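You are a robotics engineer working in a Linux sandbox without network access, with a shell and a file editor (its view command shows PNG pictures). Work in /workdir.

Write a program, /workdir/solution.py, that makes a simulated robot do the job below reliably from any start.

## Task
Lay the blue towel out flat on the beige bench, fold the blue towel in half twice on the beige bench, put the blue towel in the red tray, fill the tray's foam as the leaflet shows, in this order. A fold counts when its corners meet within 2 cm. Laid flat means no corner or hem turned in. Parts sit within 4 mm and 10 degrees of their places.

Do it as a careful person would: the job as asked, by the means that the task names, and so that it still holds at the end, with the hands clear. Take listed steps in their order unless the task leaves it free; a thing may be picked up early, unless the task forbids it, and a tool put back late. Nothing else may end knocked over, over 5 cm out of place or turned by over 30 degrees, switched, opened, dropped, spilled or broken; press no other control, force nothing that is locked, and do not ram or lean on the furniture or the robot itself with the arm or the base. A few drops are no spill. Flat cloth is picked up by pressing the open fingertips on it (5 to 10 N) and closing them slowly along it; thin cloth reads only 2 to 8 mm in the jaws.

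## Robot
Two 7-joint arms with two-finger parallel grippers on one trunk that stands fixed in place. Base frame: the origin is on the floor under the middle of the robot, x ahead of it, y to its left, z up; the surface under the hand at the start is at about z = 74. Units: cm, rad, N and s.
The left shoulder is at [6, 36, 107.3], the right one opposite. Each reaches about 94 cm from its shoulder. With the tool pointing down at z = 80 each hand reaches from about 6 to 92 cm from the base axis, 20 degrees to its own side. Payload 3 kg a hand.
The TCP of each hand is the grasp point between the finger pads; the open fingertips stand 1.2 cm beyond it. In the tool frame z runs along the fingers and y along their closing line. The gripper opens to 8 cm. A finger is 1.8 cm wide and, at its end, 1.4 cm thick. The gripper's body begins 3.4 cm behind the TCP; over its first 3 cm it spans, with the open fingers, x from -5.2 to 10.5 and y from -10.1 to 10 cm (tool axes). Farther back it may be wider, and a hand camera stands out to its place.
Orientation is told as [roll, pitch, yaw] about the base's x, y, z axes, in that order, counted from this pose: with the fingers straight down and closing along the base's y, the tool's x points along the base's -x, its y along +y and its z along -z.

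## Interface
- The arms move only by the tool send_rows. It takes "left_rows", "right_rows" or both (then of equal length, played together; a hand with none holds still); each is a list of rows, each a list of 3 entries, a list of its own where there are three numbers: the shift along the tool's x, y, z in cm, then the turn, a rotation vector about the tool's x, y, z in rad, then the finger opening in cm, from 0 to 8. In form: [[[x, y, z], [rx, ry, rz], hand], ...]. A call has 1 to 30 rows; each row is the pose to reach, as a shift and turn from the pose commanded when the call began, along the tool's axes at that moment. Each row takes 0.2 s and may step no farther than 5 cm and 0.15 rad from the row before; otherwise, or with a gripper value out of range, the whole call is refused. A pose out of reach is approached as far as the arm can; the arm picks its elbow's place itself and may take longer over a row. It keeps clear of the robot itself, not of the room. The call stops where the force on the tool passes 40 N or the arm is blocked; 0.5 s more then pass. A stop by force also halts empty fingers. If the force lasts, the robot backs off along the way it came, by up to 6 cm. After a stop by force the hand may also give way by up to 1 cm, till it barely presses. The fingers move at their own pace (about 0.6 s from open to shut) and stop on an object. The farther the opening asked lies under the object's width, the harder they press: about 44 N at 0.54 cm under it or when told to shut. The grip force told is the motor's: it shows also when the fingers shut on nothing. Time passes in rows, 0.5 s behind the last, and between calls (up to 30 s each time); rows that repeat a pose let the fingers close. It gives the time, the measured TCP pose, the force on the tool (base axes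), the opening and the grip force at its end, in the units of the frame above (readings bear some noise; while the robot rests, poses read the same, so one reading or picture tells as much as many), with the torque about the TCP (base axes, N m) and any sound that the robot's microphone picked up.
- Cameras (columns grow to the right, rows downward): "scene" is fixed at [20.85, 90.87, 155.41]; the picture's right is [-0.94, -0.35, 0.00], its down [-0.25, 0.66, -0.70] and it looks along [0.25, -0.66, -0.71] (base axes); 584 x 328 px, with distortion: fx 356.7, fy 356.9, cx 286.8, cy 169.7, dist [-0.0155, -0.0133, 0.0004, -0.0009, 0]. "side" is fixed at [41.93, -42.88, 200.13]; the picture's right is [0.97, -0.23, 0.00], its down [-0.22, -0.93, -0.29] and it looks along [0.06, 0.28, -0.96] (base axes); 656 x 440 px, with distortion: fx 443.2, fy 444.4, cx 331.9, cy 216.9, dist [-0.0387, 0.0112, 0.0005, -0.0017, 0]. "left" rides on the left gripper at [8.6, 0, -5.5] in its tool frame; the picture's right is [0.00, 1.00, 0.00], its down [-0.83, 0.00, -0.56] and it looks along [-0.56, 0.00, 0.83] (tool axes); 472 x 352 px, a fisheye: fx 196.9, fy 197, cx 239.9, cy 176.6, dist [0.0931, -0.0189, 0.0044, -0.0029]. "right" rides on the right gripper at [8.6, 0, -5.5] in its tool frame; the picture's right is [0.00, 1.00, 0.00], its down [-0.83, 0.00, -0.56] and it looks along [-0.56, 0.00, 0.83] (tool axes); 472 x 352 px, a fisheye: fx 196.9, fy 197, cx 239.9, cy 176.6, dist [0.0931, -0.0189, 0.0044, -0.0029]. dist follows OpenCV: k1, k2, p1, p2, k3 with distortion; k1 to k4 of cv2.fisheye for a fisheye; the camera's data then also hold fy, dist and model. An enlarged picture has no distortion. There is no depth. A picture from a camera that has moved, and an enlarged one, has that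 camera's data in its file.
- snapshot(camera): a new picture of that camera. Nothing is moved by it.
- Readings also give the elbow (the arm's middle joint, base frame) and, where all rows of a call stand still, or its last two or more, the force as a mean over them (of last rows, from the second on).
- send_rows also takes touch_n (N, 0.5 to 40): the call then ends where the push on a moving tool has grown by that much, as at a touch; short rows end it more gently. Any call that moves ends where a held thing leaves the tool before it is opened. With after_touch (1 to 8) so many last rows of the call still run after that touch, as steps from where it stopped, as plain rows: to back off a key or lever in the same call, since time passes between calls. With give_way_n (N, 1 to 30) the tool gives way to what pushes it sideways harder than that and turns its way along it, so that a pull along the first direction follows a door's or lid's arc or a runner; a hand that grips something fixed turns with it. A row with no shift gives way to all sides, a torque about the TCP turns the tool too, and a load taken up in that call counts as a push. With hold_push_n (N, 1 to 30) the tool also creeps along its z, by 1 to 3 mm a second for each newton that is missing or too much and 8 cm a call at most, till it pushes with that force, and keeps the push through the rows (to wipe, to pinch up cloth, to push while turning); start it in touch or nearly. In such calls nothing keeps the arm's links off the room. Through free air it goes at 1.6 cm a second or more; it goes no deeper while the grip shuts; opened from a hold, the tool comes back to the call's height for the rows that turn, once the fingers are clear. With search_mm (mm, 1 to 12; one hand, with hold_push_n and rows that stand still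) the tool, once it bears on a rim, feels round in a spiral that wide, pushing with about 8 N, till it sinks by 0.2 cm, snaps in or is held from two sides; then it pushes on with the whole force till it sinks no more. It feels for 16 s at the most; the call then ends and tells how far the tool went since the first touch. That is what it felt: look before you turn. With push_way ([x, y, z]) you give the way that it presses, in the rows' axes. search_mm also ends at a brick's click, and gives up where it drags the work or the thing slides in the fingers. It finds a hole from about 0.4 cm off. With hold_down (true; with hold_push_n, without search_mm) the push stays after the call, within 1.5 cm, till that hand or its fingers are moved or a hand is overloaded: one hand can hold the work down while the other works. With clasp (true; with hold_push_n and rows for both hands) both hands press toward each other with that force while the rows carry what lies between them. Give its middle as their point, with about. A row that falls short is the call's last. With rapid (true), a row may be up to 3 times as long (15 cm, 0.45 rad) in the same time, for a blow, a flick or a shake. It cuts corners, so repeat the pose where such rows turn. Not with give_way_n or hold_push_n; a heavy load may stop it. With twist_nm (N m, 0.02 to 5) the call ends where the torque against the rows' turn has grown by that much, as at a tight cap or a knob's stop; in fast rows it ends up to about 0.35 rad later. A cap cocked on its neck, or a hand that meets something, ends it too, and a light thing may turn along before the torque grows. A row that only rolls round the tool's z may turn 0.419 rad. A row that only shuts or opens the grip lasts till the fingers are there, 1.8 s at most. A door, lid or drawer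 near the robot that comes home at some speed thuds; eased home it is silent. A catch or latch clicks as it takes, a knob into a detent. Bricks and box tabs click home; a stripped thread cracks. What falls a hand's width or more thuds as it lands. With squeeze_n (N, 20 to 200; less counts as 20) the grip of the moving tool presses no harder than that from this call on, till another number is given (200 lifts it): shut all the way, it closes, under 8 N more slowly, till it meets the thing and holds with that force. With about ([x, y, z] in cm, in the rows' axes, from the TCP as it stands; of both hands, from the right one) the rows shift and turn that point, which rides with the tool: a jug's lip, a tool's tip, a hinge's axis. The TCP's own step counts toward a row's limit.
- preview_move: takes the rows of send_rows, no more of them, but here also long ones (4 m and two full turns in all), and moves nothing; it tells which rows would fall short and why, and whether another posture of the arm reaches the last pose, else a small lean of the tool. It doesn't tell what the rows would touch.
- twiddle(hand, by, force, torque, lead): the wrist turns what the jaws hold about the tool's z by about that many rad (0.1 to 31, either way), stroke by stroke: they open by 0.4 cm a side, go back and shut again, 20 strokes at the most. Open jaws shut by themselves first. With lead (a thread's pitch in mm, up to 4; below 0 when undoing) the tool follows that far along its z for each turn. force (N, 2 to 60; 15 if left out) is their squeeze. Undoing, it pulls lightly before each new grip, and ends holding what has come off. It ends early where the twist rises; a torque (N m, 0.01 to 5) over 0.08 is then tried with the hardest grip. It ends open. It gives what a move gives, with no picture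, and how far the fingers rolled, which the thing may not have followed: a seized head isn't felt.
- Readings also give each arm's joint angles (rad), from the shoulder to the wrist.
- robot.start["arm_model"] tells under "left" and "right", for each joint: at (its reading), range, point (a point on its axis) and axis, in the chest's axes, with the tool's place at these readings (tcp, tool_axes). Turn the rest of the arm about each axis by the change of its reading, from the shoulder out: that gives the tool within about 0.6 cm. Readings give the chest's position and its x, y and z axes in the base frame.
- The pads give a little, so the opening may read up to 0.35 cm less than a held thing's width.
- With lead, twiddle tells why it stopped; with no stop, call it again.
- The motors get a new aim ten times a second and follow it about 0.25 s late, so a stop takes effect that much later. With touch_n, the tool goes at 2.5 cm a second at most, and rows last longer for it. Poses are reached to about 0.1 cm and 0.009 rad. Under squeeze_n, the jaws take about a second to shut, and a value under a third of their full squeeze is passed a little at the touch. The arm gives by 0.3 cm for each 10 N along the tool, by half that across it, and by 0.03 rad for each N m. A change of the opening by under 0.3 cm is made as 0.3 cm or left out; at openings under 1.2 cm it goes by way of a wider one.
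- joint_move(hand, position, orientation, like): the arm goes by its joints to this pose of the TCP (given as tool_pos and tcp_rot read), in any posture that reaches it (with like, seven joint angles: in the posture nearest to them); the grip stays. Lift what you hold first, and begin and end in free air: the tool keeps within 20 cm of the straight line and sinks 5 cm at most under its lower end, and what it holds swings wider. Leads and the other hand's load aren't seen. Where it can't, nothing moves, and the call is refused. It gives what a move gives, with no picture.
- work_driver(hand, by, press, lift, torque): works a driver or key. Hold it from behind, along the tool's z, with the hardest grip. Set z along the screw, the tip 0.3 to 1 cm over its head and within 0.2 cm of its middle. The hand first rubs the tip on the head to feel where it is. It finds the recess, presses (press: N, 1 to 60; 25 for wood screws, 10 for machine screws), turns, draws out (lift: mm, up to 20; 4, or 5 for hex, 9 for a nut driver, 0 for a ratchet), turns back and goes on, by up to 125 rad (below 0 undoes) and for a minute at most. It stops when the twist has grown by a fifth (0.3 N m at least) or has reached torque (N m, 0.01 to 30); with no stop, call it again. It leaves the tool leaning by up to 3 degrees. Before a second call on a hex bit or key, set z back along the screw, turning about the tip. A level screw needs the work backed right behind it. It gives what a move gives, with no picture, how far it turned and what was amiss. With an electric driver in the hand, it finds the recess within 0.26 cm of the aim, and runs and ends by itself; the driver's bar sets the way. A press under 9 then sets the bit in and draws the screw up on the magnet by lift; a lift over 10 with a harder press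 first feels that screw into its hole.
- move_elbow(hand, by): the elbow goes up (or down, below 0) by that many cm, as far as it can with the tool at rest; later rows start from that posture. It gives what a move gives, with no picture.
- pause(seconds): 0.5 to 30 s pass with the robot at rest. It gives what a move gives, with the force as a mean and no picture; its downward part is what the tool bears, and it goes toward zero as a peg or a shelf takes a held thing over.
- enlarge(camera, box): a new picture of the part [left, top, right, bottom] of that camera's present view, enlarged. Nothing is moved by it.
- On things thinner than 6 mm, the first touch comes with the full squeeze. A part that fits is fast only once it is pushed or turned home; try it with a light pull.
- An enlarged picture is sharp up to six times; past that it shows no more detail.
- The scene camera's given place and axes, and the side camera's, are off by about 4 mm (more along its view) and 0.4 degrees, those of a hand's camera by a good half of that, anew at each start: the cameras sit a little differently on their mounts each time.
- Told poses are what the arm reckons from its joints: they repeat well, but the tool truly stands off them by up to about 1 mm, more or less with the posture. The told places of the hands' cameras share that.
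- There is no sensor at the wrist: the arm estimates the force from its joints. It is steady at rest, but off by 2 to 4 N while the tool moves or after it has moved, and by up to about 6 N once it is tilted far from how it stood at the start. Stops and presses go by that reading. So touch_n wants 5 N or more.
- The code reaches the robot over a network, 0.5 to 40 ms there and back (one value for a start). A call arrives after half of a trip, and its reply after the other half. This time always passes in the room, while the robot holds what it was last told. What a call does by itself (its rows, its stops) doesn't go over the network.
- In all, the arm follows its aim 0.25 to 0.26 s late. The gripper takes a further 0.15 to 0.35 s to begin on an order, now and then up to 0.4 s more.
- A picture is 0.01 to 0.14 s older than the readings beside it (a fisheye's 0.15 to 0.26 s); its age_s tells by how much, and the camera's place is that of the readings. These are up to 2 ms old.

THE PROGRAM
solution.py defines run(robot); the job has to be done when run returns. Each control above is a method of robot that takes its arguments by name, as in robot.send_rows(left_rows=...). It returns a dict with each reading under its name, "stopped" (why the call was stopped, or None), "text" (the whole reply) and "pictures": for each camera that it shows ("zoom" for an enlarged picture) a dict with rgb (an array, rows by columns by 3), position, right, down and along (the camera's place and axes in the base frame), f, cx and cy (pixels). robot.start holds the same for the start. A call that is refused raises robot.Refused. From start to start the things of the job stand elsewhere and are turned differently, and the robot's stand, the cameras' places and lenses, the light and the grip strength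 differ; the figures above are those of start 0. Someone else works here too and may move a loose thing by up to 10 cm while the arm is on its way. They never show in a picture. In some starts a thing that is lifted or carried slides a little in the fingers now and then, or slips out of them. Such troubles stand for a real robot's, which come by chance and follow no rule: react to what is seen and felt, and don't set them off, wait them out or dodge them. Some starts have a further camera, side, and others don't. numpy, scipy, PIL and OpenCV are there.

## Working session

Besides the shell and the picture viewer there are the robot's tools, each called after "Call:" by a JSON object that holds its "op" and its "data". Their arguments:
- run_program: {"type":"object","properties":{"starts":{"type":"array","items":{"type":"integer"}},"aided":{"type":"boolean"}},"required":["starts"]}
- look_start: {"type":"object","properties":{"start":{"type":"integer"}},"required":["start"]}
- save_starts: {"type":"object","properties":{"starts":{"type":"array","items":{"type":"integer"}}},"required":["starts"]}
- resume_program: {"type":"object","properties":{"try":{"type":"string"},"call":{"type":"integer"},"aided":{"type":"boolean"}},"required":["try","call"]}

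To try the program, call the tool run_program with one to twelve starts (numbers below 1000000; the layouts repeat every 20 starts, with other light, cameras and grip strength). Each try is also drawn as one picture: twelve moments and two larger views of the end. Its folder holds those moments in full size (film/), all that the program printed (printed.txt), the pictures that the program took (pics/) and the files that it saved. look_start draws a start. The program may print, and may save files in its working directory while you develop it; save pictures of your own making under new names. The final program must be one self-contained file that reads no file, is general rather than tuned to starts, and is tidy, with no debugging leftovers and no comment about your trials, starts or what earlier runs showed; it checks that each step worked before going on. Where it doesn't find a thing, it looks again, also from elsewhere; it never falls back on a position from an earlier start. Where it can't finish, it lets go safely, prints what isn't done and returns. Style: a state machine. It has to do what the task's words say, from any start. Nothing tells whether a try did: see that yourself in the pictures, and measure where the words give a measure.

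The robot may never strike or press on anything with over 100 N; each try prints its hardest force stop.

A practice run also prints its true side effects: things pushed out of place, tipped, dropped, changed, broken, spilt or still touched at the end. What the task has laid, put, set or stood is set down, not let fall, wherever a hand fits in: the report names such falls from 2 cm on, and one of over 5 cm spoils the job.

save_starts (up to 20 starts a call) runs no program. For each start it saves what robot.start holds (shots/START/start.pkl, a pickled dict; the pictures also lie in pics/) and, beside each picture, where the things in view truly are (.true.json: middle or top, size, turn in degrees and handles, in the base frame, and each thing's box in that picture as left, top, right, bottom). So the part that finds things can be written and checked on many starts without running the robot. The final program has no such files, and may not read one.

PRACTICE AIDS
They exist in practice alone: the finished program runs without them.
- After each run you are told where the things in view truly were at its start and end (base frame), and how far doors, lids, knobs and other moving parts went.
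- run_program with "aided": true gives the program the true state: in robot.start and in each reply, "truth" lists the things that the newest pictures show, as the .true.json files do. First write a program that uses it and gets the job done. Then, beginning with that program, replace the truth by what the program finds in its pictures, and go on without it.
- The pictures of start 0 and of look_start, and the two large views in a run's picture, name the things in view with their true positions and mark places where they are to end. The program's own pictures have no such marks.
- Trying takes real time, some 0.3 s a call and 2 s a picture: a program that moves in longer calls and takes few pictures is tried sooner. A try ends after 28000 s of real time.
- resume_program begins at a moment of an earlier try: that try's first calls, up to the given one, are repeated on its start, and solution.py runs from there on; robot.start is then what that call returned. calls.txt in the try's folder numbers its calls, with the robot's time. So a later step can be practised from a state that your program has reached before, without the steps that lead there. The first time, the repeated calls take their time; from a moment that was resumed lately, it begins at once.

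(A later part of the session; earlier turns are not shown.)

```bash
cd /workdir; cat src/2_rig.py src/3_parts.py
```

```text
# ---------------------------------------------------------------- the arms

class Rig:
    """The two arms, moved through waypoints in the base frame."""

    def __init__(self, robot):
        self.robot = robot
        self.pos, self.axes, self.aim, self.width, self.force, self.joints = {}, {}, {}, {}, {}, {}
        self.mount, self.text = {}, ""
        self.read(robot.start)
        for h in HANDS:
            self.aim[h] = self.measured(h, min(8.0, self.width[h]))
            cam, back = dict(robot.start["pictures"][h]), self.axes[h].T
            cam["position"] = back @ (cam["position"] - self.pos[h])
            cam.update({k: back @ cam[k] for k in ("right", "down", "along")})
            self.mount[h] = cam
        self.trim = {h: np.zeros(6) for h in HANDS}

    def read(self, reply):
        self.text = reply.get("text", "")
        for h in HANDS:
            self.pos[h] = vec(*reply[h + "_tool_pos"])
            self.axes[h] = Rotation.from_euler("xyz", reply[h + "_tcp_rot"]).as_matrix() @ DOWN
            self.width[h] = reply[h + "_gripper_width"]
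            self.force[h] = vec(*reply.get(h + "_mean force", reply[h + "_ft_force"]))
            self.joints[h] = vec(*reply[h + "_joint angles"])

    def measured(self, hand, grip, about=None):
        """Where a hand is, as a waypoint; of the yaws that fit, the one nearest to about or to the wrist's turn."""
        along = self.axes[hand][:, 2]
        lean = unit(vec(along[1], -along[0])) * np.arccos(np.clip(-along[2], -1, 1))
        yaw = heading((frame(0, lean) @ DOWN).T @ self.axes[hand] @ DOWN[:, 0])
        if about is None:
            about = bearing(hand, self.pos[hand]) + SIGN[hand] * self.joints[hand][6]
        return vec(*self.pos[hand], about + wrap(yaw - about), *lean, grip)

    def rows(self, paths, step, turn):
        """Poses in small steps through each hand's waypoints, the hands keeping time."""
        paths = {h: list(np.atleast_2d(w)) for h, w in paths.items()}
        rows = {h: [self.aim[h]] for h in paths}
        for i in range(max(map(len, paths.values()))):
            goals = {h: filled(w[min(i, len(w) - 1)], rows[h][-1]) for h, w in paths.items()}
            count = max(max(norm(d[:3]) / step, np.hypot(d[3], norm(d[4:6])) / turn + 0.05)
                        for d in (goals[h] - rows[h][-1] for h in paths))
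            for h in paths:
                line = np.linspace(rows[h][-1], goals[h], int(np.ceil(count)) + 1)[1:]
                line[:, 6] = goals[h][6]
                rows[h].extend(line)
        return {h: poses[1:] for h, poses in rows.items()}

    def feasible(self, **paths):
        """Whether the arms could run through waypoints without falling short."""
        rows = {h + "_rows": self.relative(h, poses) for h, poses in self.rows(paths, 10, 0.5).items()}
        self.preview = self.robot.preview_move(**rows)["text"]
        return "fall short" not in self.preview

    def attempt(self, step=4.5, turn=0.145, hold=0, options=None, **paths):
        """Runs the hands through their waypoints, together; tells whether they got to the last."""
        rows = {h: poses + poses[-1:] * hold for h, poses in self.rows(paths, step, turn).items()}
        return all(self.send({h: rows[h][first:first + 30] for h in paths}, options or {})
                   for first in range(0, len(next(iter(rows.values()))), 30))

    def move(self, **arguments):
        need(self.attempt(**arguments), "a move was cut short")

    def send(self, poses, options):
        reply = self.robot.send_rows(**{h + "_rows": self.relative(h, p) for h, p in poses.items()}, **options)
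        self.read(reply)
        cut = reply["stopped"] or "approached as far" in reply["text"]
        for h, p in poses.items():
            self.aim[h] = self.measured(h, p[-1][6]) if cut or "hold_push_n" in options else p[-1]
        return not cut

    def relative(self, hand, poses):
        aim = self.aim[hand]
        back = frame(aim[3], aim[4:6]).T
        return [[(back @ (p[:3] - aim[:3])).tolist(),
                 Rotation.from_matrix(back @ frame(p[3], p[4:6])).as_rotvec().tolist(), float(p[6])] for p in poses]

    def fingers(self, options=None, **openings):
        """Rows that only work the grippers."""
        return self.attempt(options=options, **{h: [way(grip=g) for g in np.atleast_1d(gs)] for h, gs in openings.items()})

    def posture(self, hand, goal, like):
        """Takes a hand to an upright waypoint with its joints near the given ones."""
        self.read(self.robot.joint_move(hand=hand, position=goal[:3].tolist(), orientation=[0, 0, float(goal[3])], like=list(like)))
        self.aim[hand] = self.measured(hand, self.aim[hand][6], goal[3])

    def trimmed(self, hand, cam, trim):
        """A hand's picture with its camera's place corrected by a shift and a turn in the tool's axes."""
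        axes = self.axes[hand]
        turn = Rotation.from_rotvec(axes @ trim[3:]).as_matrix()
        return dict(cam, position=cam["position"] + axes @ trim[:3], **{k: turn @ cam[k] for k in ("right", "down", "along")})

    def shoot(self, hand, centre, half, z=BENCH_Z):
        """An enlarged picture of a patch of a level plane, from a hand's camera."""
        hx, hy = np.broadcast_to(half, 2)
        patch = grid(centre[0] + vec(-hx, 0, hx), centre[1] + vec(-hy, 0, hy), [z]).reshape(-1, 3)
        uv = project(self.mount[hand], (patch - self.pos[hand]) @ self.axes[hand])
        size = np.array(self.mount[hand]["rgb"].shape[1::-1])
        low = np.clip(uv.min(0), 0, size - 20)
        high = np.clip(uv.max(0), low + 20, size)
        cam = self.robot.enlarge(camera=hand, box=[int(v) for v in (*low, *high)])["pictures"]["zoom"]
        return self.trimmed(hand, cam, self.trim[hand])

    def look(self, hand, centre, half, z=BENCH_Z, res=0.1):
        return TopView(self.shoot(hand, centre, half, z), centre, np.add(half, 2), z, res)

    def overhead(self, hand, xy, height, pitch=0.3):
        """The waypoint that puts a hand's camera over xy, or as near to that as it reaches."""
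        p = vec(xy[0], xy[1], height) - frame(0, (0, pitch)) @ self.mount[hand]["position"]
        pose = way(p, p[2], 0, (0, pitch), 8)
        while norm(stretch_of(hand, pose)) > 70:
            pose[:2] += unit(SHOULDER[hand][:2] - pose[:2])
            pose[5] = max(pose[5] - 0.03, 0)
        return pose


def room(pose, obstacles):
    """The least distance between the gripper, at a waypoint, and some points."""
    q, gap = (obstacles - pose[:3]) @ frame(pose[3], pose[4:6]), pose[6] / 2
    boxes = (((2.65, 0, -13.4), (7.85, 10.1, 10)), ((0, 0, -2.1), (1.1, gap + 2.6, 1.3)), ((0, 0, 0.2), (0.9, gap + 1.5, 1.0)))
    return min(box_distance(q - middle, half).min() for middle, half in boxes)


def stretch_of(hand, pose):
    """From an arm's shoulder to its wrist, at a waypoint."""
    along, back = frame(pose[3], pose[4:6])[:, 2], SHOULDER[hand] - pose[:3]
    return 8.8 * unit(back - along * (back @ along)) - 21.1 * along - back


def in_reach(hand, pose, least=24, homeward=None):
    """A waypoint, leant as much as it takes for the arm to be neither at full stretch nor folded up."""
    pose, homeward = pose.copy(), SHOULDER[hand][:2] - pose[:2] if homeward is None else homeward
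    for _ in range(20):
        span = norm(stretch_of(hand, pose))
        if least < span < 71.3:
            break
        pose[4:6] += leaning(homeward, 0.04 if span > 50 else -0.04)
    return pose


def strain(hand, pose):
    """A penalty for a waypoint near the limits of an arm with its elbow up."""
    turn, span = SIGN[hand] * (pose[3] - bearing(hand, pose)), norm(stretch_of(hand, pose)[:2])
    return 0.05 * abs(turn) + 20 * max(0, turn - 1.9, -3.4 - turn) + 0.3 * max(0, 24 - span) + max(0, span - 69.5)
# ---------------------------------------------------------------- the bench and its rigid things

class Bench:
    """What is known of the bench, and the handling of the tray and the parts on it."""

    def __init__(self, rig):
        self.rig = rig
        self.paper, self.parts, self.seated = {}, {}, []
        self.tray = self.home = self.leaflet = self.edge = self.end = None
        self.heap = np.zeros((0, 3))

    # ----- finding things

    def survey(self):
        rig = self.rig
        rig.move(**{h: way(z=112) for h in HANDS})
        rig.move(left=rig.overhead("left", (48, 42), 126))
        for station in ((48, -12), (50, -35), (58, 5)):
            rig.move(hold=1, right=rig.overhead("right", station, 126))
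            view = TopView(rig.robot.snapshot(camera="right")["pictures"]["right"], (55, -10), (32, 50), 76, 0.2)
            self.paper["right"] = bench_colour(view)
            reds = view.patches(is_tray(*view.tint(self.paper["right"])), 250, gap=1.0)
            if reds:
                break
        need(reds, "the tray is not in sight")
        self.tray = vec(*(reds[0].mean(0) - vec(4, 0)), BENCH_Z, 0)
        self.find_tray()
        self.home = self.tray.copy()
        rig.move(hold=1, left=rig.overhead("left", self.tray[:2] + vec(-6, 61), 120))
        view = rig.look("left", self.tray[:2] + vec(0, 65), (27, 34))
        self.paper["left"] = bench_colour(view)
        self.edge, self.end, self.leaflet = find_bench(view, self.paper["left"], self.tray)

    def find_tray(self):
        """Places the tray by its red rim, from above."""
        for offset in ((-5, 0), (-2, 8), (-2, -8)):
            self.rig.move(hold=1, right=[way(z=max(90, self.rig.pos["right"][2])),
                                         self.rig.overhead("right", self.tray[:2] + offset, 120)])
            view = self.rig.look("right", self.tray, (28, 24), 77)
            for rim in view.patches(is_tray(*view.tint(self.paper["right"])), 250, gap=1.5)[:1]:
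                pose, misfit = view.match(rim, TRAY, BENCH_Z, np.arange(-0.6, 0.61, 0.1))
                self.tray = pose
                if misfit < 0.5:
                    return
        raise Setback("the tray's rim is not in sight")

    def spot_parts(self, hand, view, wanted):
        """The wanted parts that stand on the bench in a view."""
        foot = view.eye[:2] + (view.xy - view.eye[:2]) * (view.eye[2] - BENCH_Z) / (view.eye[2] - view.z)
        hidden = view.silhouette(posed(LEAFLET, self.leaflet), 0.3) | view.silhouette(posed(TRAY, self.tray), 0.3)
        found = find_parts(view, self.paper[hand], hidden, {part: BENCH_Z for part in wanted})
        return {part: pose for part, pose in found.items() if self.edge < pose[0] < self.edge + 50 and pose[1] < self.end}

    def find_loose(self, wanted):
        """Searches the bench from above for parts that are not in the foam."""
        missing = set(wanted)
        side = self.home[1] + 11.5
        for x, y in ((14, 50), (17, 22), (8, 64), (22, 40), (8, 5)):
            self.withdraw("right")
            self.rig.move(hold=1, left=[way(z=max(90, self.rig.pos["left"][2])),
                                        self.rig.overhead("left", (self.edge + x, side + y), 116)])
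            for centre in grid(self.edge + vec(11, 29), side + y + vec(-12, 12)).reshape(-1, 2):
                view = self.rig.look("left", centre, (12, 15), 77, 0.07)
                for part, pose in self.spot_parts("left", view, self.loose()).items():
                    if (np.abs(view.cast(pose[:3] + vec(0, 0, 4)) - centre) < vec(11.5, 14.5)).all():
                        self.parts[part] = pose
                        missing.discard(part)
            if not missing:
                return
        raise Setback("not found standing: " + ", ".join(part.name for part in missing))

    def loose(self):
        return [part for part in LEAFLET_ORDER if part not in self.seated]

    # ----- planning

    def obstacles(self, but=None):
        others = [posed(part.body, pose) for part, pose in self.parts.items() if part is not but]
        return np.vstack([posed(LEAFLET, self.leaflet), posed(TRAY, self.tray), self.heap, *others])

    def stance(self, hand, part, pose, hold, play):
        """The best waypoint to have a part at a pose between the fingers: (merit, room, waypoint)."""
        twist, tip, level = hold
        obstacles, period = self.obstacles(part), part.period or np.pi / 12
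        obstacles = obstacles[np.argsort(norm(obstacles[:, :2] - pose[:2]))[:900]]
        options = []
        for yaw in wrap(pose[3] + twist, period) + period * np.arange(-int(5 / period), int(5 / period) + 1):
            grasp = way(pose, pose[2] + level, yaw, leaning(towards(yaw), tip), part.width(twist) + 2 * play)
            if strain(hand, grasp) < 8:
                clear = room(grasp, obstacles)
                options.append((min(clear, 1.5, 3 * clear) - strain(hand, grasp), clear, grasp))
        return max(options, key=lambda option: option[0], default=(-np.inf, -np.inf, None))

    def plan(self, hand, part, goal, shallow=False):
        """Waypoints to take a part and to set it down at a goal, and the least room at either."""
        plans, highest = [], part.waist + 0.35
        for twist, tip in product((0, np.pi / 2) if part is BITS else (0,), (0, 0.35, 0.7) if part is OIL else (0, 0.3, -0.3)):
            lowest = max(2.4 if goal[2] == BENCH_Z else 3.35 + 0.6 * abs(tip), part.waist - 0.9, part.height - 3.3 / np.cos(tip))
            for level in [highest] if shallow else np.linspace(lowest, highest, 1 + int((highest - lowest) / 0.3 + 0.5)):
                take = self.stance(hand, part, self.parts[part], (twist, tip, level), 0.5 if shallow else 0.8)
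                put = self.stance(hand, part, goal, (twist, tip, level), 0.45)
                merit = take[0] + put[0] - 0.3 * twist - 2 * abs(tip) - (4 if part is OIL else 1.5) * level
                plans.append((merit, take[2], put[2], min(take[1], put[1])))
        _, grasp, put, clear = max(plans, key=lambda plan: plan[0])
        need(grasp is not None and put is not None, f"the {part.name} is out of reach")
        return grasp, put, clear

    def free_spot(self, hand, part, xs, ys):
        """A handy place in a region that keeps a part away from the others."""
        spots = grid(np.arange(*xs), np.arange(*ys)).reshape(-1, 2)
        gaps = [norm(spots - pose[:2]) - 3 * (OIL in (part, other)) for other, pose in self.parts.items() if other is not part]
        merit = np.minimum(np.min(gaps, 0), 10) - 0.03 * norm(spots - self.parts[part][:2])
        merit -= 0.5 * np.maximum(37 - norm(spots - SHOULDER[hand][:2]), 0)
        return vec(*spots[merit.argmax()], BENCH_Z, 0)

    def track(self, hand, goal, obstacles, radius):
        """Level points to a goal, over the bench and, where that is cheap, round what stands on it."""
        start = self.rig.aim[hand][:2]
        vias = grid(self.edge + np.arange(4, 28, 3), np.linspace(start[1], goal[1], 7)).reshape(-1, 2)
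        sheet, best = posed(LEAFLET[:22], self.leaflet)[:, :2], (np.inf, None)
        for via in ((start + goal[:2]) / 2, *vias):
            line = np.vstack([np.linspace(a, b, 2 + int(norm(b - a) / 2.5))[1:] for a, b in ((start, via), (via, goal[:2]))])
            tops = ((norm(line[:, None] - obstacles[:, :2]) < radius) * (obstacles[:, 2] - BENCH_Z)).max(1)
            toll = 1 + 0.6 * tops + np.maximum(35 - norm(line - SHOULDER[hand][:2]), 0)
            toll += np.maximum(10 - norm(line[:, None] - sheet).min(1), 0)
            cost = toll @ norm(np.diff(line, axis=0, prepend=[start]))
            best = min(best, (cost, np.vstack([start, line])), key=lambda option: option[0])
        return best[1]

    def travel(self, hand, goal, lowest, part=None):
        """Takes a hand, and the part in it, over a waypoint: at the lowest height, or as much higher as is needed."""
        start, obstacles = self.rig.aim[hand], self.obstacles(part)
        below, radius = (start[2] - self.parts[part][2], part.body[:, 0].max() + 3) if part else (0, 0)
        line = self.track(hand, goal, obstacles[len(LEAFLET)::3], radius)
        run = np.r_[0, np.cumsum(norm(np.diff(line, axis=0)) + 1e-3)]
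        poses = start + np.outer(run / run[-1], goal - start)
        poses[:, :2], poses[:, 2], poses[:, 6] = line, lowest, self.rig.width[hand]
        for pose in poses:
            pose[2] = max(lowest, obstacles[norm(obstacles[:, :2] - pose[:2]) < radius, 2].max(initial=0) + below + 1.2)
            if part and box_distance(pose[:2] - self.tray[:2], (20, 14)) < 0:
                pose[2] = max(pose[2], BENCH_Z + below + 4.2)
            while room(pose, obstacles) < 1.2 and pose[2] < lowest + 14:
                pose[2] += 1
        poses[:, 2] = (poses[:, 2] - 0.8 * np.abs(run[:, None] - run)).max(1)
        poses[:, 2], poses[:, 6] = np.maximum(poses[:, 2], start[2] - 0.8 * run), start[6]
        if not part:
            poses = [poses[0], *(in_reach(hand, pose) for pose in poses[:0:-2][::-1]), way(z=lowest)]
        self.rig.move(step=4.9, hold=1, **{hand: poses})

    def withdraw(self, hand):
        """Takes an empty hand up and out to its own side."""
        y = self.home[1] + (66 if hand == "left" else -8)
        rest = way((self.edge + 12, y), 104, 0, (0, 0), 8)
        if norm(self.rig.aim[hand][:3] - rest[:3]) > 1:
            self.rig.move(**{hand: [way(z=max(90, self.rig.aim[hand][2])), way(z=max(96, self.rig.aim[hand][2])), rest]})

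    # ----- handling parts

    def inspect(self, hand, part, goal):
        """Looks at a part and what is round it from close above, with the hand turned to take it."""
        rig = self.rig
        grasp = self.plan(hand, part, goal)[0]
        for _ in range(4):
            if rig.aim[hand][6] < 8:
                rig.fingers(**{hand: 8})
            self.travel(hand, way(grasp, 87, grasp[3], (0, 0), 8), 87)
            view = rig.look(hand, grasp, 8, 77, 0.05)
            found = self.spot_parts(hand, view, self.loose())
            need(part in found, f"the {part.name} is not where it was")
            self.parts.update({p: pose for p, pose in found.items() if p is part or norm(pose[:2] - grasp[:2]) < 7})
            rims = view.patches(is_towel(*view.tint(self.paper[hand])), 15)
            self.heap = np.vstack([self.heap[:0], *(np.c_[rim, np.full(len(rim), z)][::8] for rim in rims for z in (76.5, 78.5))])
            before, grasp = grasp, self.plan(hand, part, goal)[0]
            if norm(grasp[:2] - before[:2]) < 1.5 and abs(grasp[3] - before[3]) < 0.6:
                return

    def take(self, hand, part, goal, shallow=False):
        """Grips a part; gives the waypoint at which to set it down."""
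        rig = self.rig
        grasp, put, clear = self.plan(hand, part, goal, shallow)
        print('take', hand[0], part.name[:3], '%.1f' % clear, np.round(grasp[:6], 1), np.round(put[3], 1), end=' ') #DEV
        need(clear > -0.5 or shallow, f"no room to take the {part.name}")
        rig.move(**{hand: [way(grasp, 87, grasp[3], grasp[4:6], 8), way(z=BENCH_Z + part.height + 2, grip=grasp[6])]})
        need(rig.attempt(step=1.5, options={"touch_n": 8}, **{hand: grasp}) or rig.pos[hand][2] < grasp[2] + 0.25,
             f"a finger met something by the {part.name}")
        rig.fingers({"squeeze_n": 40}, **{hand: [0, 0]})
        self.check_held(hand, part, put)
        return put

    def check_held(self, hand, part, put):
        need(abs(self.rig.width[hand] - put[6] + 1) < 0.5, f"the {part.name} is not in the fingers")

    def let_go(self, hand, opening):
        self.rig.fingers(**{hand: [opening] * 3})
        self.rig.move(**{hand: in_reach(hand, self.rig.aim[hand] * [1, 1, 0, 1, 1, 1, 1] + [0, 0, 87, 0, 0, 0, 0])})

    def set_down(self, hand, part, put, goal):
        rig = self.rig
        self.check_held(hand, part, put)
        if rig.aim[hand][2] > put[2] + 1.9:
            rig.move(**{hand: way(z=put[2] + 1.7)})
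        rig.attempt(step=0.4, options={"touch_n": 6}, **{hand: way(z=put[2] - 0.3)})
        print('set %.2f' % (rig.pos[hand][2] - put[2]), rig.width[hand]) #DEV
        self.parts[part] = goal
        self.let_go(hand, put[6])

    def shift(self, hand, part, goal):
        """Stands a part elsewhere on the bench; one that leans on the towel is first eased away by its very top."""
        self.inspect(hand, part, goal)
        pose = self.parts[part]
        if norm(self.heap[:, :2] - pose[:2]).min(initial=np.inf) < part.width() / 2 + 1:
            obstacles = self.obstacles(part)[:, :2]
            aside = vec(*max(pose[:2] + 4 * COMPASS.T, key=lambda xy: norm(obstacles - xy).min()), *pose[2:])
            put = self.take(hand, part, aside, shallow=True)
            put[3:6] = self.rig.aim[hand][3:6]
            self.rig.move(step=1.0, **{hand: [way(z=put[2] + 0.5), way(put)]})
            self.set_down(hand, part, put, aside)
            self.inspect(hand, part, goal)
        put = self.take(hand, part, goal)
        self.travel(hand, put, put[2] + 1.5, part)
        self.set_down(hand, part, put, goal)

    # ----- the tray and its foam

    def berth(self):
        """The place, as near to the right as may be, at which the left hand reaches the tray's compartment."""
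        pose = self.home - vec(0, 7, 0, 0)
        while norm(posed(COMPARTMENT + vec(6, 6.7, 0), pose)[:2] - SHOULDER["left"][:2]) > 86:
            pose[:2] += -0.5 * AHEAD if pose[0] > self.home[0] - 7 else 0.5 * LEFT
        return pose

    def slide_tray(self, goal):
        """Draws the tray to a place by the middle of its right wall."""
        rig = self.rig
        start, end = (posed([1.0, -11.2, 2.3], pose) for pose in (self.tray, goal))
        self.travel("right", way(start, 88, self.tray[3], (0, 0), 8), 88)
        rig.move(right=way(z=79.5, grip=3.4))
        need(rig.attempt(step=1.0, options={"touch_n": 8}, right=way(z=start[2])), "a finger met the tray's rim")
        rig.fingers({"squeeze_n": 40}, right=[0, 0])
        need(0.1 < rig.width["right"] < 1.5, "the tray's wall is not in the fingers")
        rig.move(step=0.8, turn=0.04, hold=1, right=way(end, yaw=goal[3]))
        self.let_go("right", 3.0)
        self.tray = goal.copy()
        self.find_tray()
        need(norm(self.tray[:2] - goal[:2]) < 1.5, "the tray did not follow")

    def gauge_foam(self):
        """Fits the foam's pose and the right camera's seat to views of the empty pockets from several sides."""
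        rig, views = self.rig, []
        middle = posed([-11, 0, 0], self.tray)[:2]
        for yaw, offset, z in ((0, 4, 92), (0, 0, 83), (1.5, 4, 90), (2.7, 3, 87)):
            rig.move(hold=2, right=way(middle + towards(yaw) * offset, max(z, 87 if self.seated else 0), yaw, (0, 0), 8))
            view = rig.look("right", middle, (6.5, 11), FOAM_Z, 0.04)
            rays = pocket_rays(view, self.tray, self.loose())
            if rays:
                views.append((view.eye, rays, rig.axes["right"]))
        need(len(views) > 2, "the foam's pockets are not in sight")

        def misfit(p):
            tray, errors = vec(p[0], p[1], BENCH_Z, p[2]), [(p[3:] + rig.trim["right"]) * np.repeat([0.7, 30], 3)]
            for eye, rays, axes in views:
                turn = Rotation.from_rotvec(axes @ p[6:]).as_matrix()
                errors.append(pocket_misfit(eye + axes @ p[3:6], {k: r @ turn.T for k, r in rays.items()}, tray))
            return np.concatenate(errors)

        fit = least_squares(misfit, np.r_[self.tray[[0, 1, 3]], np.zeros(6)], loss="soft_l1", f_scale=0.03, x_scale="jac", max_nfev=30)
        print('gauge', fit.x, '%.3f' % np.median(np.abs(fit.fun))) #DEV
        need(np.median(np.abs(fit.fun)) < 0.07, "the foam's pockets do not match")
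        self.tray[[0, 1, 3]] = fit.x[:3]
        rig.trim["right"] = rig.trim["right"] + fit.x[3:]

    def insert(self, part):
        """Takes a part from the bench and seats it in its pocket."""
        rig = self.rig
        self.inspect("right", part, pocket_of(part, self.tray))
        put = self.take("right", part, pocket_of(part, self.tray))
        self.travel("right", put, put[2] + 1.0, part)
        self.check_held("right", part, put)
        rig.move(hold=1, right=way(z=put[2] + FOAM_Z - POCKET_Z + 1.0))
        rig.attempt(step=0.3, options={"touch_n": 8}, right=way(z=put[2] - 0.4))
        print('in', rig.pos['right'] - put[:3], rig.width['right']) #DEV
        if rig.pos["right"][2] > put[2] + 0.9:
            rig.attempt(hold=9, options={"hold_push_n": 10, "search_mm": 5, "push_way": (-rig.axes["right"][2]).tolist()}, right=way())
            print('  search', rig.pos['right'] - put[:3], rig.force['right'], rig.width['right']) #DEV
        self.parts[part] = pocket_of(part, self.tray)
        self.seated.append(part)
        self.let_go("right", put[6])
```

```bash
cd /workdir; cat src/4_towel.py src/5_job.py
```

```text
# ---------------------------------------------------------------- the towel's outline

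def evened(rim):
    """A rim smoothed, anticlockwise, in steps of 0.2 cm."""
    if cv2.contourArea(rim.astype(np.float32), True) < 0:
        rim = rim[::-1]
    rim = gaussian_filter1d(rim, 1.5, axis=0, mode="wrap")
    rim = np.vstack([rim, rim[:1]])
    run = np.r_[0, np.cumsum(norm(np.diff(rim, axis=0)))]
    return np.stack([np.interp(np.arange(0, run[-1], 0.2), run, rim[:, k]) for k in (0, 1)], 1)


def area(rim):
    return cv2.contourArea(rim.astype(np.float32))


def bends(rim, span):
    a, b = rim - np.roll(rim, span, 0), np.roll(rim, -span, 0) - rim
    return np.arctan2(a[:, 0] * b[:, 1] - a[:, 1] * b[:, 0], (a * b).sum(1))


def tips(rim):
    sharp = bends(rim, 5)
    return [i for i in range(len(rim)) if sharp[i] > 0.5 and sharp[i] == sharp.take(range(i - 6, i + 7), mode="wrap").max()]


def hems(rim):
    """Stretches of the rim that may be a whole hem, best first: (score, first index, last index)."""
    sharp, wide = bends(rim, 5), bends(rim, 12)
    found = []
    for i, j in product(tips(rim), repeat=2):
        count = (j - i) % len(rim)
        if 110 < count < 190:
            between = sharp.take(range(i + 8, i + count - 7), mode="wrap")
            rough = (np.maximum(-between - 0.2, 0) + np.maximum(between - 0.6, 0)).sum()
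            score = sum(min(wide[k], 1.5) + 0.5 * min(sharp[k], 1.3) for k in (i, j))
            found.append((score - 0.2 * abs(count * 0.2 - 32) - 0.2 * rough, i, j))
    return sorted(found, reverse=True)


def chord(rim, point, direction):
    """Where a line through a point leaves the rim, backward and forward, as distances along it."""
    along = (rim[np.abs((rim - point) @ perp(direction)) < 0.4] - point) @ direction
    need(len(along) > 1 and np.ptp(along) > 2, "the towel is not where its outline suggests")
    middle = (along.min() + along.max()) / 2
    return along[along < middle].mean(), along[along > middle].mean()


class Rectangle:
    """The rectangle along the sides of a rim; u points roughly ahead and v to the left."""

    def __init__(self, rim):
        self.rim = rim
        self.centre, _, angle = cv2.minAreaRect(rim.astype(np.float32))
        self.u = towards(wrap(np.radians(angle), np.pi / 2))
        for _ in range(2):
            sides = []
            for d in (self.u, perp(self.u), -self.u, -perp(self.u)):
                out, along = (rim - self.centre) @ d, (rim - self.centre) @ perp(d)
                side = (out > 0.3 * out.max()) & (np.abs(along) < 0.33 * np.ptp(along))
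                sides.append(np.polyfit(along[side], out[side], 1) if side.sum() > 5 else (0, out.max()))
            slope, out = np.transpose(sides)
            self.centre = self.centre + self.u * (out[0] - out[2]) / 2 + perp(self.u) * (out[1] - out[3]) / 2
            self.u = towards(heading(self.u) - np.median(slope))
        self.v, self.size = perp(self.u), out[:2] + out[2:]

    def corner_gap(self):
        """How far the rim is from the rectangle's corners, at most."""
        corners = self.centre + grid([-0.5, 0.5], [-0.5, 0.5]).reshape(-1, 2) * self.size @ np.array([self.u, self.v])
        return norm(self.rim[:, None] - corners).min(0).max()


def folds_shown(rim):
    """0, 1 or 2 if the rim is that of the towel lying flat or neatly folded so many times, else None."""
    box = Rectangle(rim)
    short, long = sorted(box.size)
    whole = area(rim) > 0.96 * short * long
    if whole and short > 32.0 and box.corner_gap() < 1.1:
        return 0
    if whole and 15.5 < short < 17.6 and 32.0 < long < 34.6 and box.corner_gap() < 2.0:
        return 1
    if area(rim) > 0.92 * short * long and short > 15 and long < 18.2:
        return 2


# ---------------------------------------------------------------- handling the towel

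ELBOW_OUT = (-0.7, 1.1, 1.4, 2.1, -1.1, 1.4, -0.3)
ELBOW_UP = (0.0, 0.1, 0.0, 2.1, 0.0, 0.9, 0.0)
ABREAST = {"left": -np.pi / 2, "right": np.pi / 2}
PRESS_Z = BENCH_Z + 1.1
SPLAY = 0.25
V = dict(bite=2.4, tilt=1.05, depth=0.5, rt=1.0, brush=2.5, land=0.0, sd=0.1, dd=1.3, rz=0.7, peak=1.0) #DEV
OVER = -3


def pair(centre, z, span, splay=0.0, back=0.0, turn=0.0):
    """Waypoints for both hands abreast, leaning apart and back toward the robot; turn swings the pair round."""
    out = {h: towards(turn + SIGN[h] * np.pi / 2) for h in HANDS}
    return {h: way(centre + out[h] * span / 2, z, ABREAST[h] + turn, leaning(out[h], splay) + leaning(-AHEAD, back)) for h in HANDS}


def tandem(near, centre, z, span, turn=0.0):
    """Waypoints for one hand near and the other far, with their cameras between them."""
    out = {h: towards(turn) * (-1 if h == near else 1) for h in HANDS}
    return {h: way(centre + out[h] * span / 2, z, turn + 2 * ABREAST[h] * (h == near), (0, 0)) for h in HANDS}


class Towel:
    """The two-handed work on the towel."""

    def __init__(self, rig, bench):
        self.rig, self.bench = rig, bench
        self.centre = self.lane = None

    def ready(self, like):
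        """Puts the arms, well above the bench, in a posture."""
        for hand in HANDS:
            self.rig.move(**{hand: way(z=max(92, self.rig.aim[hand][2]), grip=8)})
            goal = way((self.bench.edge + 17, self.bench.home[1] + 25 + SIGN[hand] * 22), 104, ABREAST[hand] * (like is ELBOW_OUT))
            self.rig.posture(hand, goal, like)

    def stand_back(self):
        """Takes both hands up off the towel, and the left one aside."""
        rig, paths = self.rig, {}
        for hand, pose in rig.aim.items():
            y = SIGN[hand] * max(SIGN[hand] * pose[1], SIGN[hand] * self.centre[1] + 14)
            up = way((np.clip(pose[0], 44, self.bench.edge + 20), y), max(94, pose[2]), pose[3], (0, 0), pose[6])
            paths[hand] = [way(z=max(pose[2], min(pose[2] + 4, 83))), in_reach(hand, up, 27)]
        paths["left"].append(way((max(46, self.bench.edge + 10), self.lane + 38), 108, -0.9, (0, 0), 8))
        rig.move(**paths)

    def view(self, half=21, height=116):
        """The towel's rim as seen from above."""
        rig, bench = self.rig, self.bench
        self.stand_back()
        for _ in range(3):
            rig.move(hold=1, right=rig.overhead("right", (min(self.centre[0] - 2, bench.edge + 22), self.centre[1]), height))
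            view = rig.look("right", self.centre, half, BENCH_Z + 0.2)
            rims = view.patches(is_towel(*view.tint(bench.paper["right"])), 30)
            if rims:
                middle = (rims[0].min(0) + rims[0].max(0)) / 2
                whole = np.abs(rims[0] - self.centre).max() < half + 0.5
                self.centre = middle
                if whole:
                    self.last = view #DEV
                    return evened(rims[0])
            half, height = half + 6, min(height + 8, 126)
        raise Setback("the towel is not in sight")

    def reachable(self, *pairs):
        return {h: [in_reach(h, filled(p[h], self.rig.aim[h]), 27) for p in pairs] for h in HANDS}

    def sweep(self, *pairs, **arguments):
        """Moves both hands, with the towel, through pairs of waypoints."""
        self.rig.move(**self.reachable(*pairs), **arguments)

    # ----- taking hold

    def stances(self, hand, xy, yaw, opening):
        """Ways to set open fingertips on a point, square to a yaw and clear of the things around: (cost, waypoint)."""
        obstacles, found = self.bench.obstacles(), []
        for quarter, lean in product((-1, 0, 1, 2), (0, -0.25, 0.25, 0.5)):
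            turn = ABREAST[hand] + wrap(yaw + quarter * np.pi / 2 - ABREAST[hand])
            pose = way(xy, PRESS_Z + 0.7 * abs(lean), turn, leaning(towards(turn), lean), opening)
            if room(pose, obstacles) > 0.5 and 25 < norm(stretch_of(hand, pose)) < 71.3:
                found.append((abs(turn - ABREAST[hand]) + 2 * abs(lean) + lean + 0.8 * abs(quarter), pose))
        return found

    def approach(self, grasps):
        """Paths that bring the hands from well above to just over their grasps."""
        paths = {}
        for hand, grasp in grasps.items():
            high = 103 if hand == "left" and grasp[0] > self.bench.leaflet[0] - 12 else 90
            paths[hand] = [in_reach(hand, filled(way(z=min(z, self.rig.aim[hand][2])), grasp), 27) for z in (high, 84)]
            paths[hand].append(filled(way(z=PRESS_Z + 2 + 0.7 * norm(grasp[4:6])), grasp))
        return paths

    def press(self, grasps, depth=0.0):
        """Brings the fingertips down on the towel."""
        rig = self.rig
        heights = {h: PRESS_Z - depth + 0.7 * norm(g[4:6]) for h, g in grasps.items()}
        rig.move(**{h: way(z=z + 0.9) for h, z in heights.items()})
        rig.attempt(step=0.25, hold=1, **{h: way(z=z) for h, z in heights.items()})
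        print('  press', [(round(rig.pos[h][2], 2), round(rig.force[h][2])) for h in grasps], end='') #DEV

    def pinch(self, grasps):
        """Gathers a ridge of cloth between the fingers and lifts it a little."""
        self.rig.move(**self.approach(grasps))
        self.press(grasps)
        self.rig.fingers({"squeeze_n": 200}, **{h: [*np.linspace(g[6], 1.4, 5)[1:], 0, 0, 0] for h, g in grasps.items()})
        self.lift(list(grasps))

    def lift(self, hands):
        rig = self.rig
        if max(rig.width[h] for h in hands) > 0.9:
            rig.fingers(**{h: 0 for h in hands})
        rig.attempt(step=1.0, **{h: way(z=BENCH_Z + 4.5) for h in hands})
        print(' lifted', [rig.width[h] for h in hands]) #DEV
        need(min(rig.width[h] for h in hands) > 0.12, "a hand missed the towel")

    def tauten(self, poses, spans):
        """Draws the hands apart, through the waypoints that poses gives for each span, till the towel pulls; gives the span before."""
        rig, pulls = self.rig, []
        for span in spans:
            self.sweep(poses(span), hold=1)
            pulls.append((rig.force["right"] - rig.force["left"]) @ unit(rig.pos["left"] - rig.pos["right"]))
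            if pulls[-1] - pulls[0] > 5:
                break
        print('  span %.1f' % span, np.round(pulls).astype(int)) #DEV
        return spans[len(pulls) - 2]

    # ----- laying it flat

    def hem_grasps(self, rim):
        """Grasps at the ends of the best hem that both hands can get at, and the turns that bring the hem across."""
        for _, *ends in hems(rim)[:4]:
            options, turns = [], {}
            for hand, (k, sense) in zip(HANDS, sorted(zip(ends, (1, -1)), key=lambda end: -rim[end[0], 1])):
                along = unit(rim[(k + sense * 22) % len(rim)] - rim[(k + sense * 3) % len(rim)])
                turns[hand] = wrap(heading(along) - ABREAST[hand])
                options.append(self.stances(hand, rim[k] + 1.8 * along + 1.5 * sense * perp(along), ABREAST[hand] + turns[hand], 4.0))
            for left, right in sorted(product(*options), key=lambda both: both[0][0] + both[1][0])[:12]:
                grasps = {"left": left[1], "right": right[1]}
                if self.rig.feasible(**self.approach(grasps)):
                    print('  hem %.1f' % _, [np.round(g[:6] - [self.bench.edge, self.lane, 74, 0, 0, 0], 1) for g in grasps.values()]) #DEV
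                    return grasps, turns
        raise Setback("no hem of the towel can be got at")

    def spread(self, rim):
        """Lifts the towel by the ends of a hem and lays it toward the robot, till that hem hangs over the bench's edge."""
        grasps, turns = self.hem_grasps(rim)
        self.pinch(grasps)
        yaws = {h: np.clip(g[3] - turns[h], *sorted((0, ABREAST[h]))) for h, g in grasps.items()}

        def held(x, z, span, back=0.0):
            return {h: filled(way(yaw=yaws[h]), p) for h, p in pair(vec(self.bench.edge + x, self.lane), z, span, back=back).items()}

        self.sweep({h: way(z=86) for h in HANDS}, held(22, 109, 19))
        span = self.tauten(lambda s: held(22, 109, s), (20, 22.5, 24.5, 26, 27, 28, 29, 30))
        self.sweep(held(36, 107, span, 0.45), hold=3)
        self.sweep(held(35, 103, span, 0.45), held(28, 99, span, 0.2), held(8, 81, span), held(OVER, 78.5, span), step=2.5, hold=1)
        self.rig.fingers(left=[2, 4, 5, 5], right=[2, 4, 5, 5])
        self.centre = vec(self.bench.edge + 14, self.lane)

    def draw_out(self, rim):
        """Draws the towel away from the robot under two fingertips on its far hem, which pulls it straight."""
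        box, obstacles, grasps, goals = Rectangle(rim), self.bench.obstacles(), {}, {}
        for hand in HANDS:
            for aside in SIGN[hand] * np.arange(14.5, 3, -1):
                goals[hand] = in_reach(hand, way((self.bench.edge + TOWEL_SIDE + 1.2, self.lane + aside), PRESS_Z, 0, (0, 0), 0.5))
                if room(goals[hand], obstacles) > 1:
                    break
            point = box.centre + box.v * aside
            grasps[hand] = filled(way(point + box.u * (chord(rim, point, box.u)[1] - 1.6)), goals[hand])
        self.rig.move(**self.approach(grasps))
        self.press(grasps, -0.1)
        self.rig.attempt(step=0.8, hold=1, **{h: way(goal) for h, goal in goals.items()})
        print(' drawn', [self.rig.force[h] for h in HANDS], aside) #DEV
        self.centre = vec(self.bench.edge + 19, self.lane)

    # ----- folding

    def fold_once(self, rim):
        """Lifts the flat towel by the ends of its midline and lays it down doubled, moving to the right."""
        rig, box = self.rig, Rectangle(rim)
        first, last = chord(rim, box.centre, box.u)
        middle, span, turn = box.centre + box.u * (first + last) / 2, last - first - 2.8, heading(box.u)
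        goal = vec(self.bench.edge + 19.5, self.strip_lane())
        start = goal + LEFT * 11
        path = ((0, 91.2), (1, 88.2), (5, 85.7), (13.7, 78.5), (17.2, 76.6))
        for near in HANDS if goal[1] > -10 else HANDS[::-1]:
            grasps = {h: in_reach(h, filled(p, way(grip=4.4)), 27, -box.u) for h, p in tandem(near, middle, PRESS_Z, span, turn).items()}
            laying = self.reachable(*(tandem(near, start - LEFT * run, z, span) for run, z in (*path[::2], (21, 77))))
            if rig.feasible(**{h: over + laying[h] for h, over in self.approach(grasps).items()}):
                break
            print('not', near, rig.preview[:300]) #DEV
        self.pinch(grasps)
        self.sweep(tandem(near, middle, 86, span - 1, turn), tandem(near, start, 93, span - 1.2), step=2.5)
        span = self.tauten(lambda s: tandem(near, start, 93, s), span + vec(-0.8, -0.2, 0.4, 1.0))
        self.sweep(*(tandem(near, start - LEFT * run, z, span) for run, z in path), step=2)
        self.lay_down(-LEFT, 0.0, 4.0, 0.0)
        self.centre = goal

    def strip_lane(self):
        return self.bench.berth()[1] + 11.5 + 12.3

    def lay_down(self, forward, thickness, opening, brush):
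        """Lowers the held cloth and opens the leading fingers; the trailing ones may brush over it after them."""
        rig = self.rig
        low = {h: PRESS_Z + 0.55 + thickness + 0.7 * norm(rig.aim[h][4:6]) for h in HANDS}
        rig.attempt(step=0.3, **{h: way(z=low[h]) for h in HANDS})
        rig.attempt(hold=1, **{h: [way(rig.aim[h][:2] + forward * gap / 2, grip=gap) for gap in np.linspace(0.2, 1, 5) * opening] for h in HANDS})
        if brush:
            if V.get('pics'): rig.shoot('left', rig.aim['left'], 5, 75); rig.robot.tw('open') #DEV
            rig.attempt(step=0.6, **{h: way(rig.aim[h][:2] + forward * brush) for h in HANDS})

    def scoop(self, hand, hem, inward, bite, thickness, splay):
        """Pushes an edge of the folded towel, every layer of it, against a finger set on it, with the other finger."""
        rig, opening = self.rig, bite + 1.0

        def pose(gap, depth):
            tilt = V['tilt'] * thickness / (gap + 1.4)
            z = PRESS_Z + 0.3 + 1.2 * splay + thickness - tilt * gap / 2 - depth
            lean = leaning(SIGN[hand] * perp(inward), splay) + leaning(-inward, tilt)
            return way(hem + inward * (bite - gap / 2), z, ABREAST[hand] + heading(inward), lean, gap)

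        rig.move(**{hand: [*self.approach({hand: pose(opening, 0)})[hand][1:], pose(opening, -0.7)]})
        rig.attempt(step=0.25, hold=1, **{hand: pose(opening, V['depth'])})
        print('  press', round(rig.pos[hand][2], 2), round(rig.force[hand][2]), end='') #DEV
        rig.attempt(options={"squeeze_n": 200}, **{hand: [filled(way(grip=gap * (gap > 1)), pose(max(gap, 0.7), V['depth']))
                                                          for gap in (*np.linspace(opening, 1.4, 6)[1:], 0, 0, 0)]})
        print(' shut', round(rig.pos[hand][2], 2), round(rig.force[hand][2]), rig.width[hand], end='') #DEV
        rig.fingers(**{hand: 0})

    def straddle(self, hand, rim, outward, depth):
        """Gathers a corner of the folded towel, every layer of it, between two fingers set on the bench beside it."""
        rig, half = self.rig, depth + 0.9
        tip = rim[(rim @ outward).argmax()]
        point = tip - outward * depth
        point = point + perp(outward) * np.mean(chord(rim[norm(rim - tip) < 8], point - outward, perp(outward)))
        grasp = way(point, PRESS_Z, ABREAST[hand] + wrap(heading(-outward) - ABREAST[hand]), (0, 0), 2 * half + 2.4)
        rig.move(**{hand: self.approach({hand: grasp})[hand][1:]})
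        if V.get('pics'): rig.shoot('left', point, 5, 74) #DEV
        self.press({hand: grasp}, V['sd'])
        gaps = (2 * half + 1.2, *np.linspace(2 * half, 1.4, 7), 0, 0, 0)
        rig.attempt(options={"squeeze_n": 200}, **{hand: [way(point - outward * max(half - max(gap, 0.8) / 2, 0), grip=gap) for gap in gaps]})
        rig.fingers(**{hand: 0})
        print(' shut', rig.width[hand], end='') #DEV

    def take_end(self, rim, bite, thickness):
        """Takes the near end of the folded towel by its corners, one hand after the other."""
        rig, box = self.rig, Rectangle(rim)
        corners = pair(box.centre, 88, box.size[1] - 3.0, SPLAY, turn=heading(box.u))
        hems = {h: p[:2] + box.u * chord(rim, p[:2], box.u)[0] for h, p in corners.items()}
        rig.move(left=way(hems["left"] + box.v * 4, 96, -np.pi / 4, (0, 0)),
                 right=in_reach("right", filled(way(hems["right"] + box.u * 8 - box.v * 10, 92), corners["right"]), 27))
        self.straddle("left", rim, unit(box.v - box.u), V['dd'])
        held = (V['dd'] + 0.9) * 1.41
        rig.move(left=[way(z=PRESS_Z + 0.8), way(hems["left"] + box.u * held + box.v * (2.2 - held), PRESS_Z + 1.0, corners["left"][3], corners["left"][4:6] * 1.2)])
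        print(' up', rig.width['left']) #DEV
        if V.get('pics'): rig.shoot('right', box.centre, 18, 74); rig.robot.tw('left') #DEV
        self.scoop("right", hems["right"], box.u, bite, thickness * V['rt'], SPLAY)
        return {"left": held, "right": bite - 0.35}

    def fold_twice(self, rim):
        """Carries the near end of the doubled towel over onto its far end."""
        rig, box = self.rig, Rectangle(rim)
        bites = self.take_end(rim, V['bite'], 0.24)
        starts, level = {h: rig.aim[h][:2] for h in HANDS}, pair(box.centre, 0, 0, SPLAY, turn=heading(box.u))
        radii = {h: (box.size[0] - 2 * bites[h] + V['land']) / 2 for h in HANDS}

        def over(run, rise):
            return {h: filled(way(starts[h] + box.u * r * run, PRESS_Z + r * rise * V['peak']), level[h]) for h, r in radii.items()}

        self.sweep(over(0.15, 0.25), step=1.0)
        print(' scooped', [rig.width[h] for h in HANDS]) #DEV
        if V.get('pics'): rig.shoot('left', rig.aim['left'], 5, 77); rig.robot.tw('lifted') #DEV
        need(min(rig.width.values()) > 0.12, "a hand missed the towel")
        self.sweep(over(0.55, 0.64), over(1.0, 0.95), over(1.3, 0.86), over(1.6, 0.62), over(1.9, 0.27), over(2, 0.15), step=1.5)
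        self.lay_down(box.u, V['rz'], 4.0, V['brush'])
        self.centre = box.centre + box.u * 8.3

    # ----- stowing

    def stow(self, rim):
        """Scoops up both ends of the last crease and lays the folded towel in the tray's compartment."""
        rig, box = self.rig, Rectangle(rim)
        turn, span = heading(box.u), box.size[1] - 3.2
        crease = self.take_end(rim, 3.6, 0.5)
        self.lift(HANDS)
        self.sweep(pair(crease + box.u * 6, 88, span, SPLAY, turn=turn), pair(crease + box.u * 10, 94, span, SPLAY, turn=turn), step=2.5)
        goal, turn = posed(COMPARTMENT, self.bench.tray)[:2], self.bench.tray[3]
        self.sweep(pair(goal + towards(turn) * 6, 94, span, SPLAY, turn=turn), hold=3)
        path = ((6, 89), (5, 86.5), (2, 84), (-3.5, 79), (-4.5, 77.3))
        self.sweep(*(pair(goal + towards(turn) * ahead, z, span, SPLAY, turn=turn) for ahead, z in path), step=1.5)
        self.lay_down(-towards(turn), 0.9, 3.6, 0.0)
        self.centre = goal
# ---------------------------------------------------------------- the job

class Job:
    """The states of the job; each does its step and names the next."""

    def __init__(self, robot):
        self.rig = Rig(robot)
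        self.bench = Bench(self.rig)
        self.towel = Towel(self.rig, self.bench)

    def survey(self):
        self.bench.survey()
        return "clear"

    def clear(self):
        """Stands the parts that are in the towel's way farther off."""
        bench = self.bench
        bench.find_loose(bench.loose())
        limit = bench.home[1] + 53
        for part in sorted(bench.parts, key=lambda p: -p.height):
            if bench.parts[part][1] - part.width() / 2 < limit:
                spot = bench.free_spot("left", part, (bench.edge + 4, bench.leaflet[0] - 7), (limit + 4, bench.end - 4))
                bench.shift("left", part, spot)
        bench.withdraw("left")
        return "make_room"

    def make_room(self):
        bench, towel = self.bench, self.towel
        bench.slide_tray(bench.home - vec(0, 7, 0, 0))
        side = bench.tray[1] + 11.5
        towel.lane = side + 19.2
        bench.heap = bench.heap[:0]
        towel.centre = vec(bench.edge + 22, side + 26)
        towel.ready(ELBOW_OUT)
        return "spread"
```

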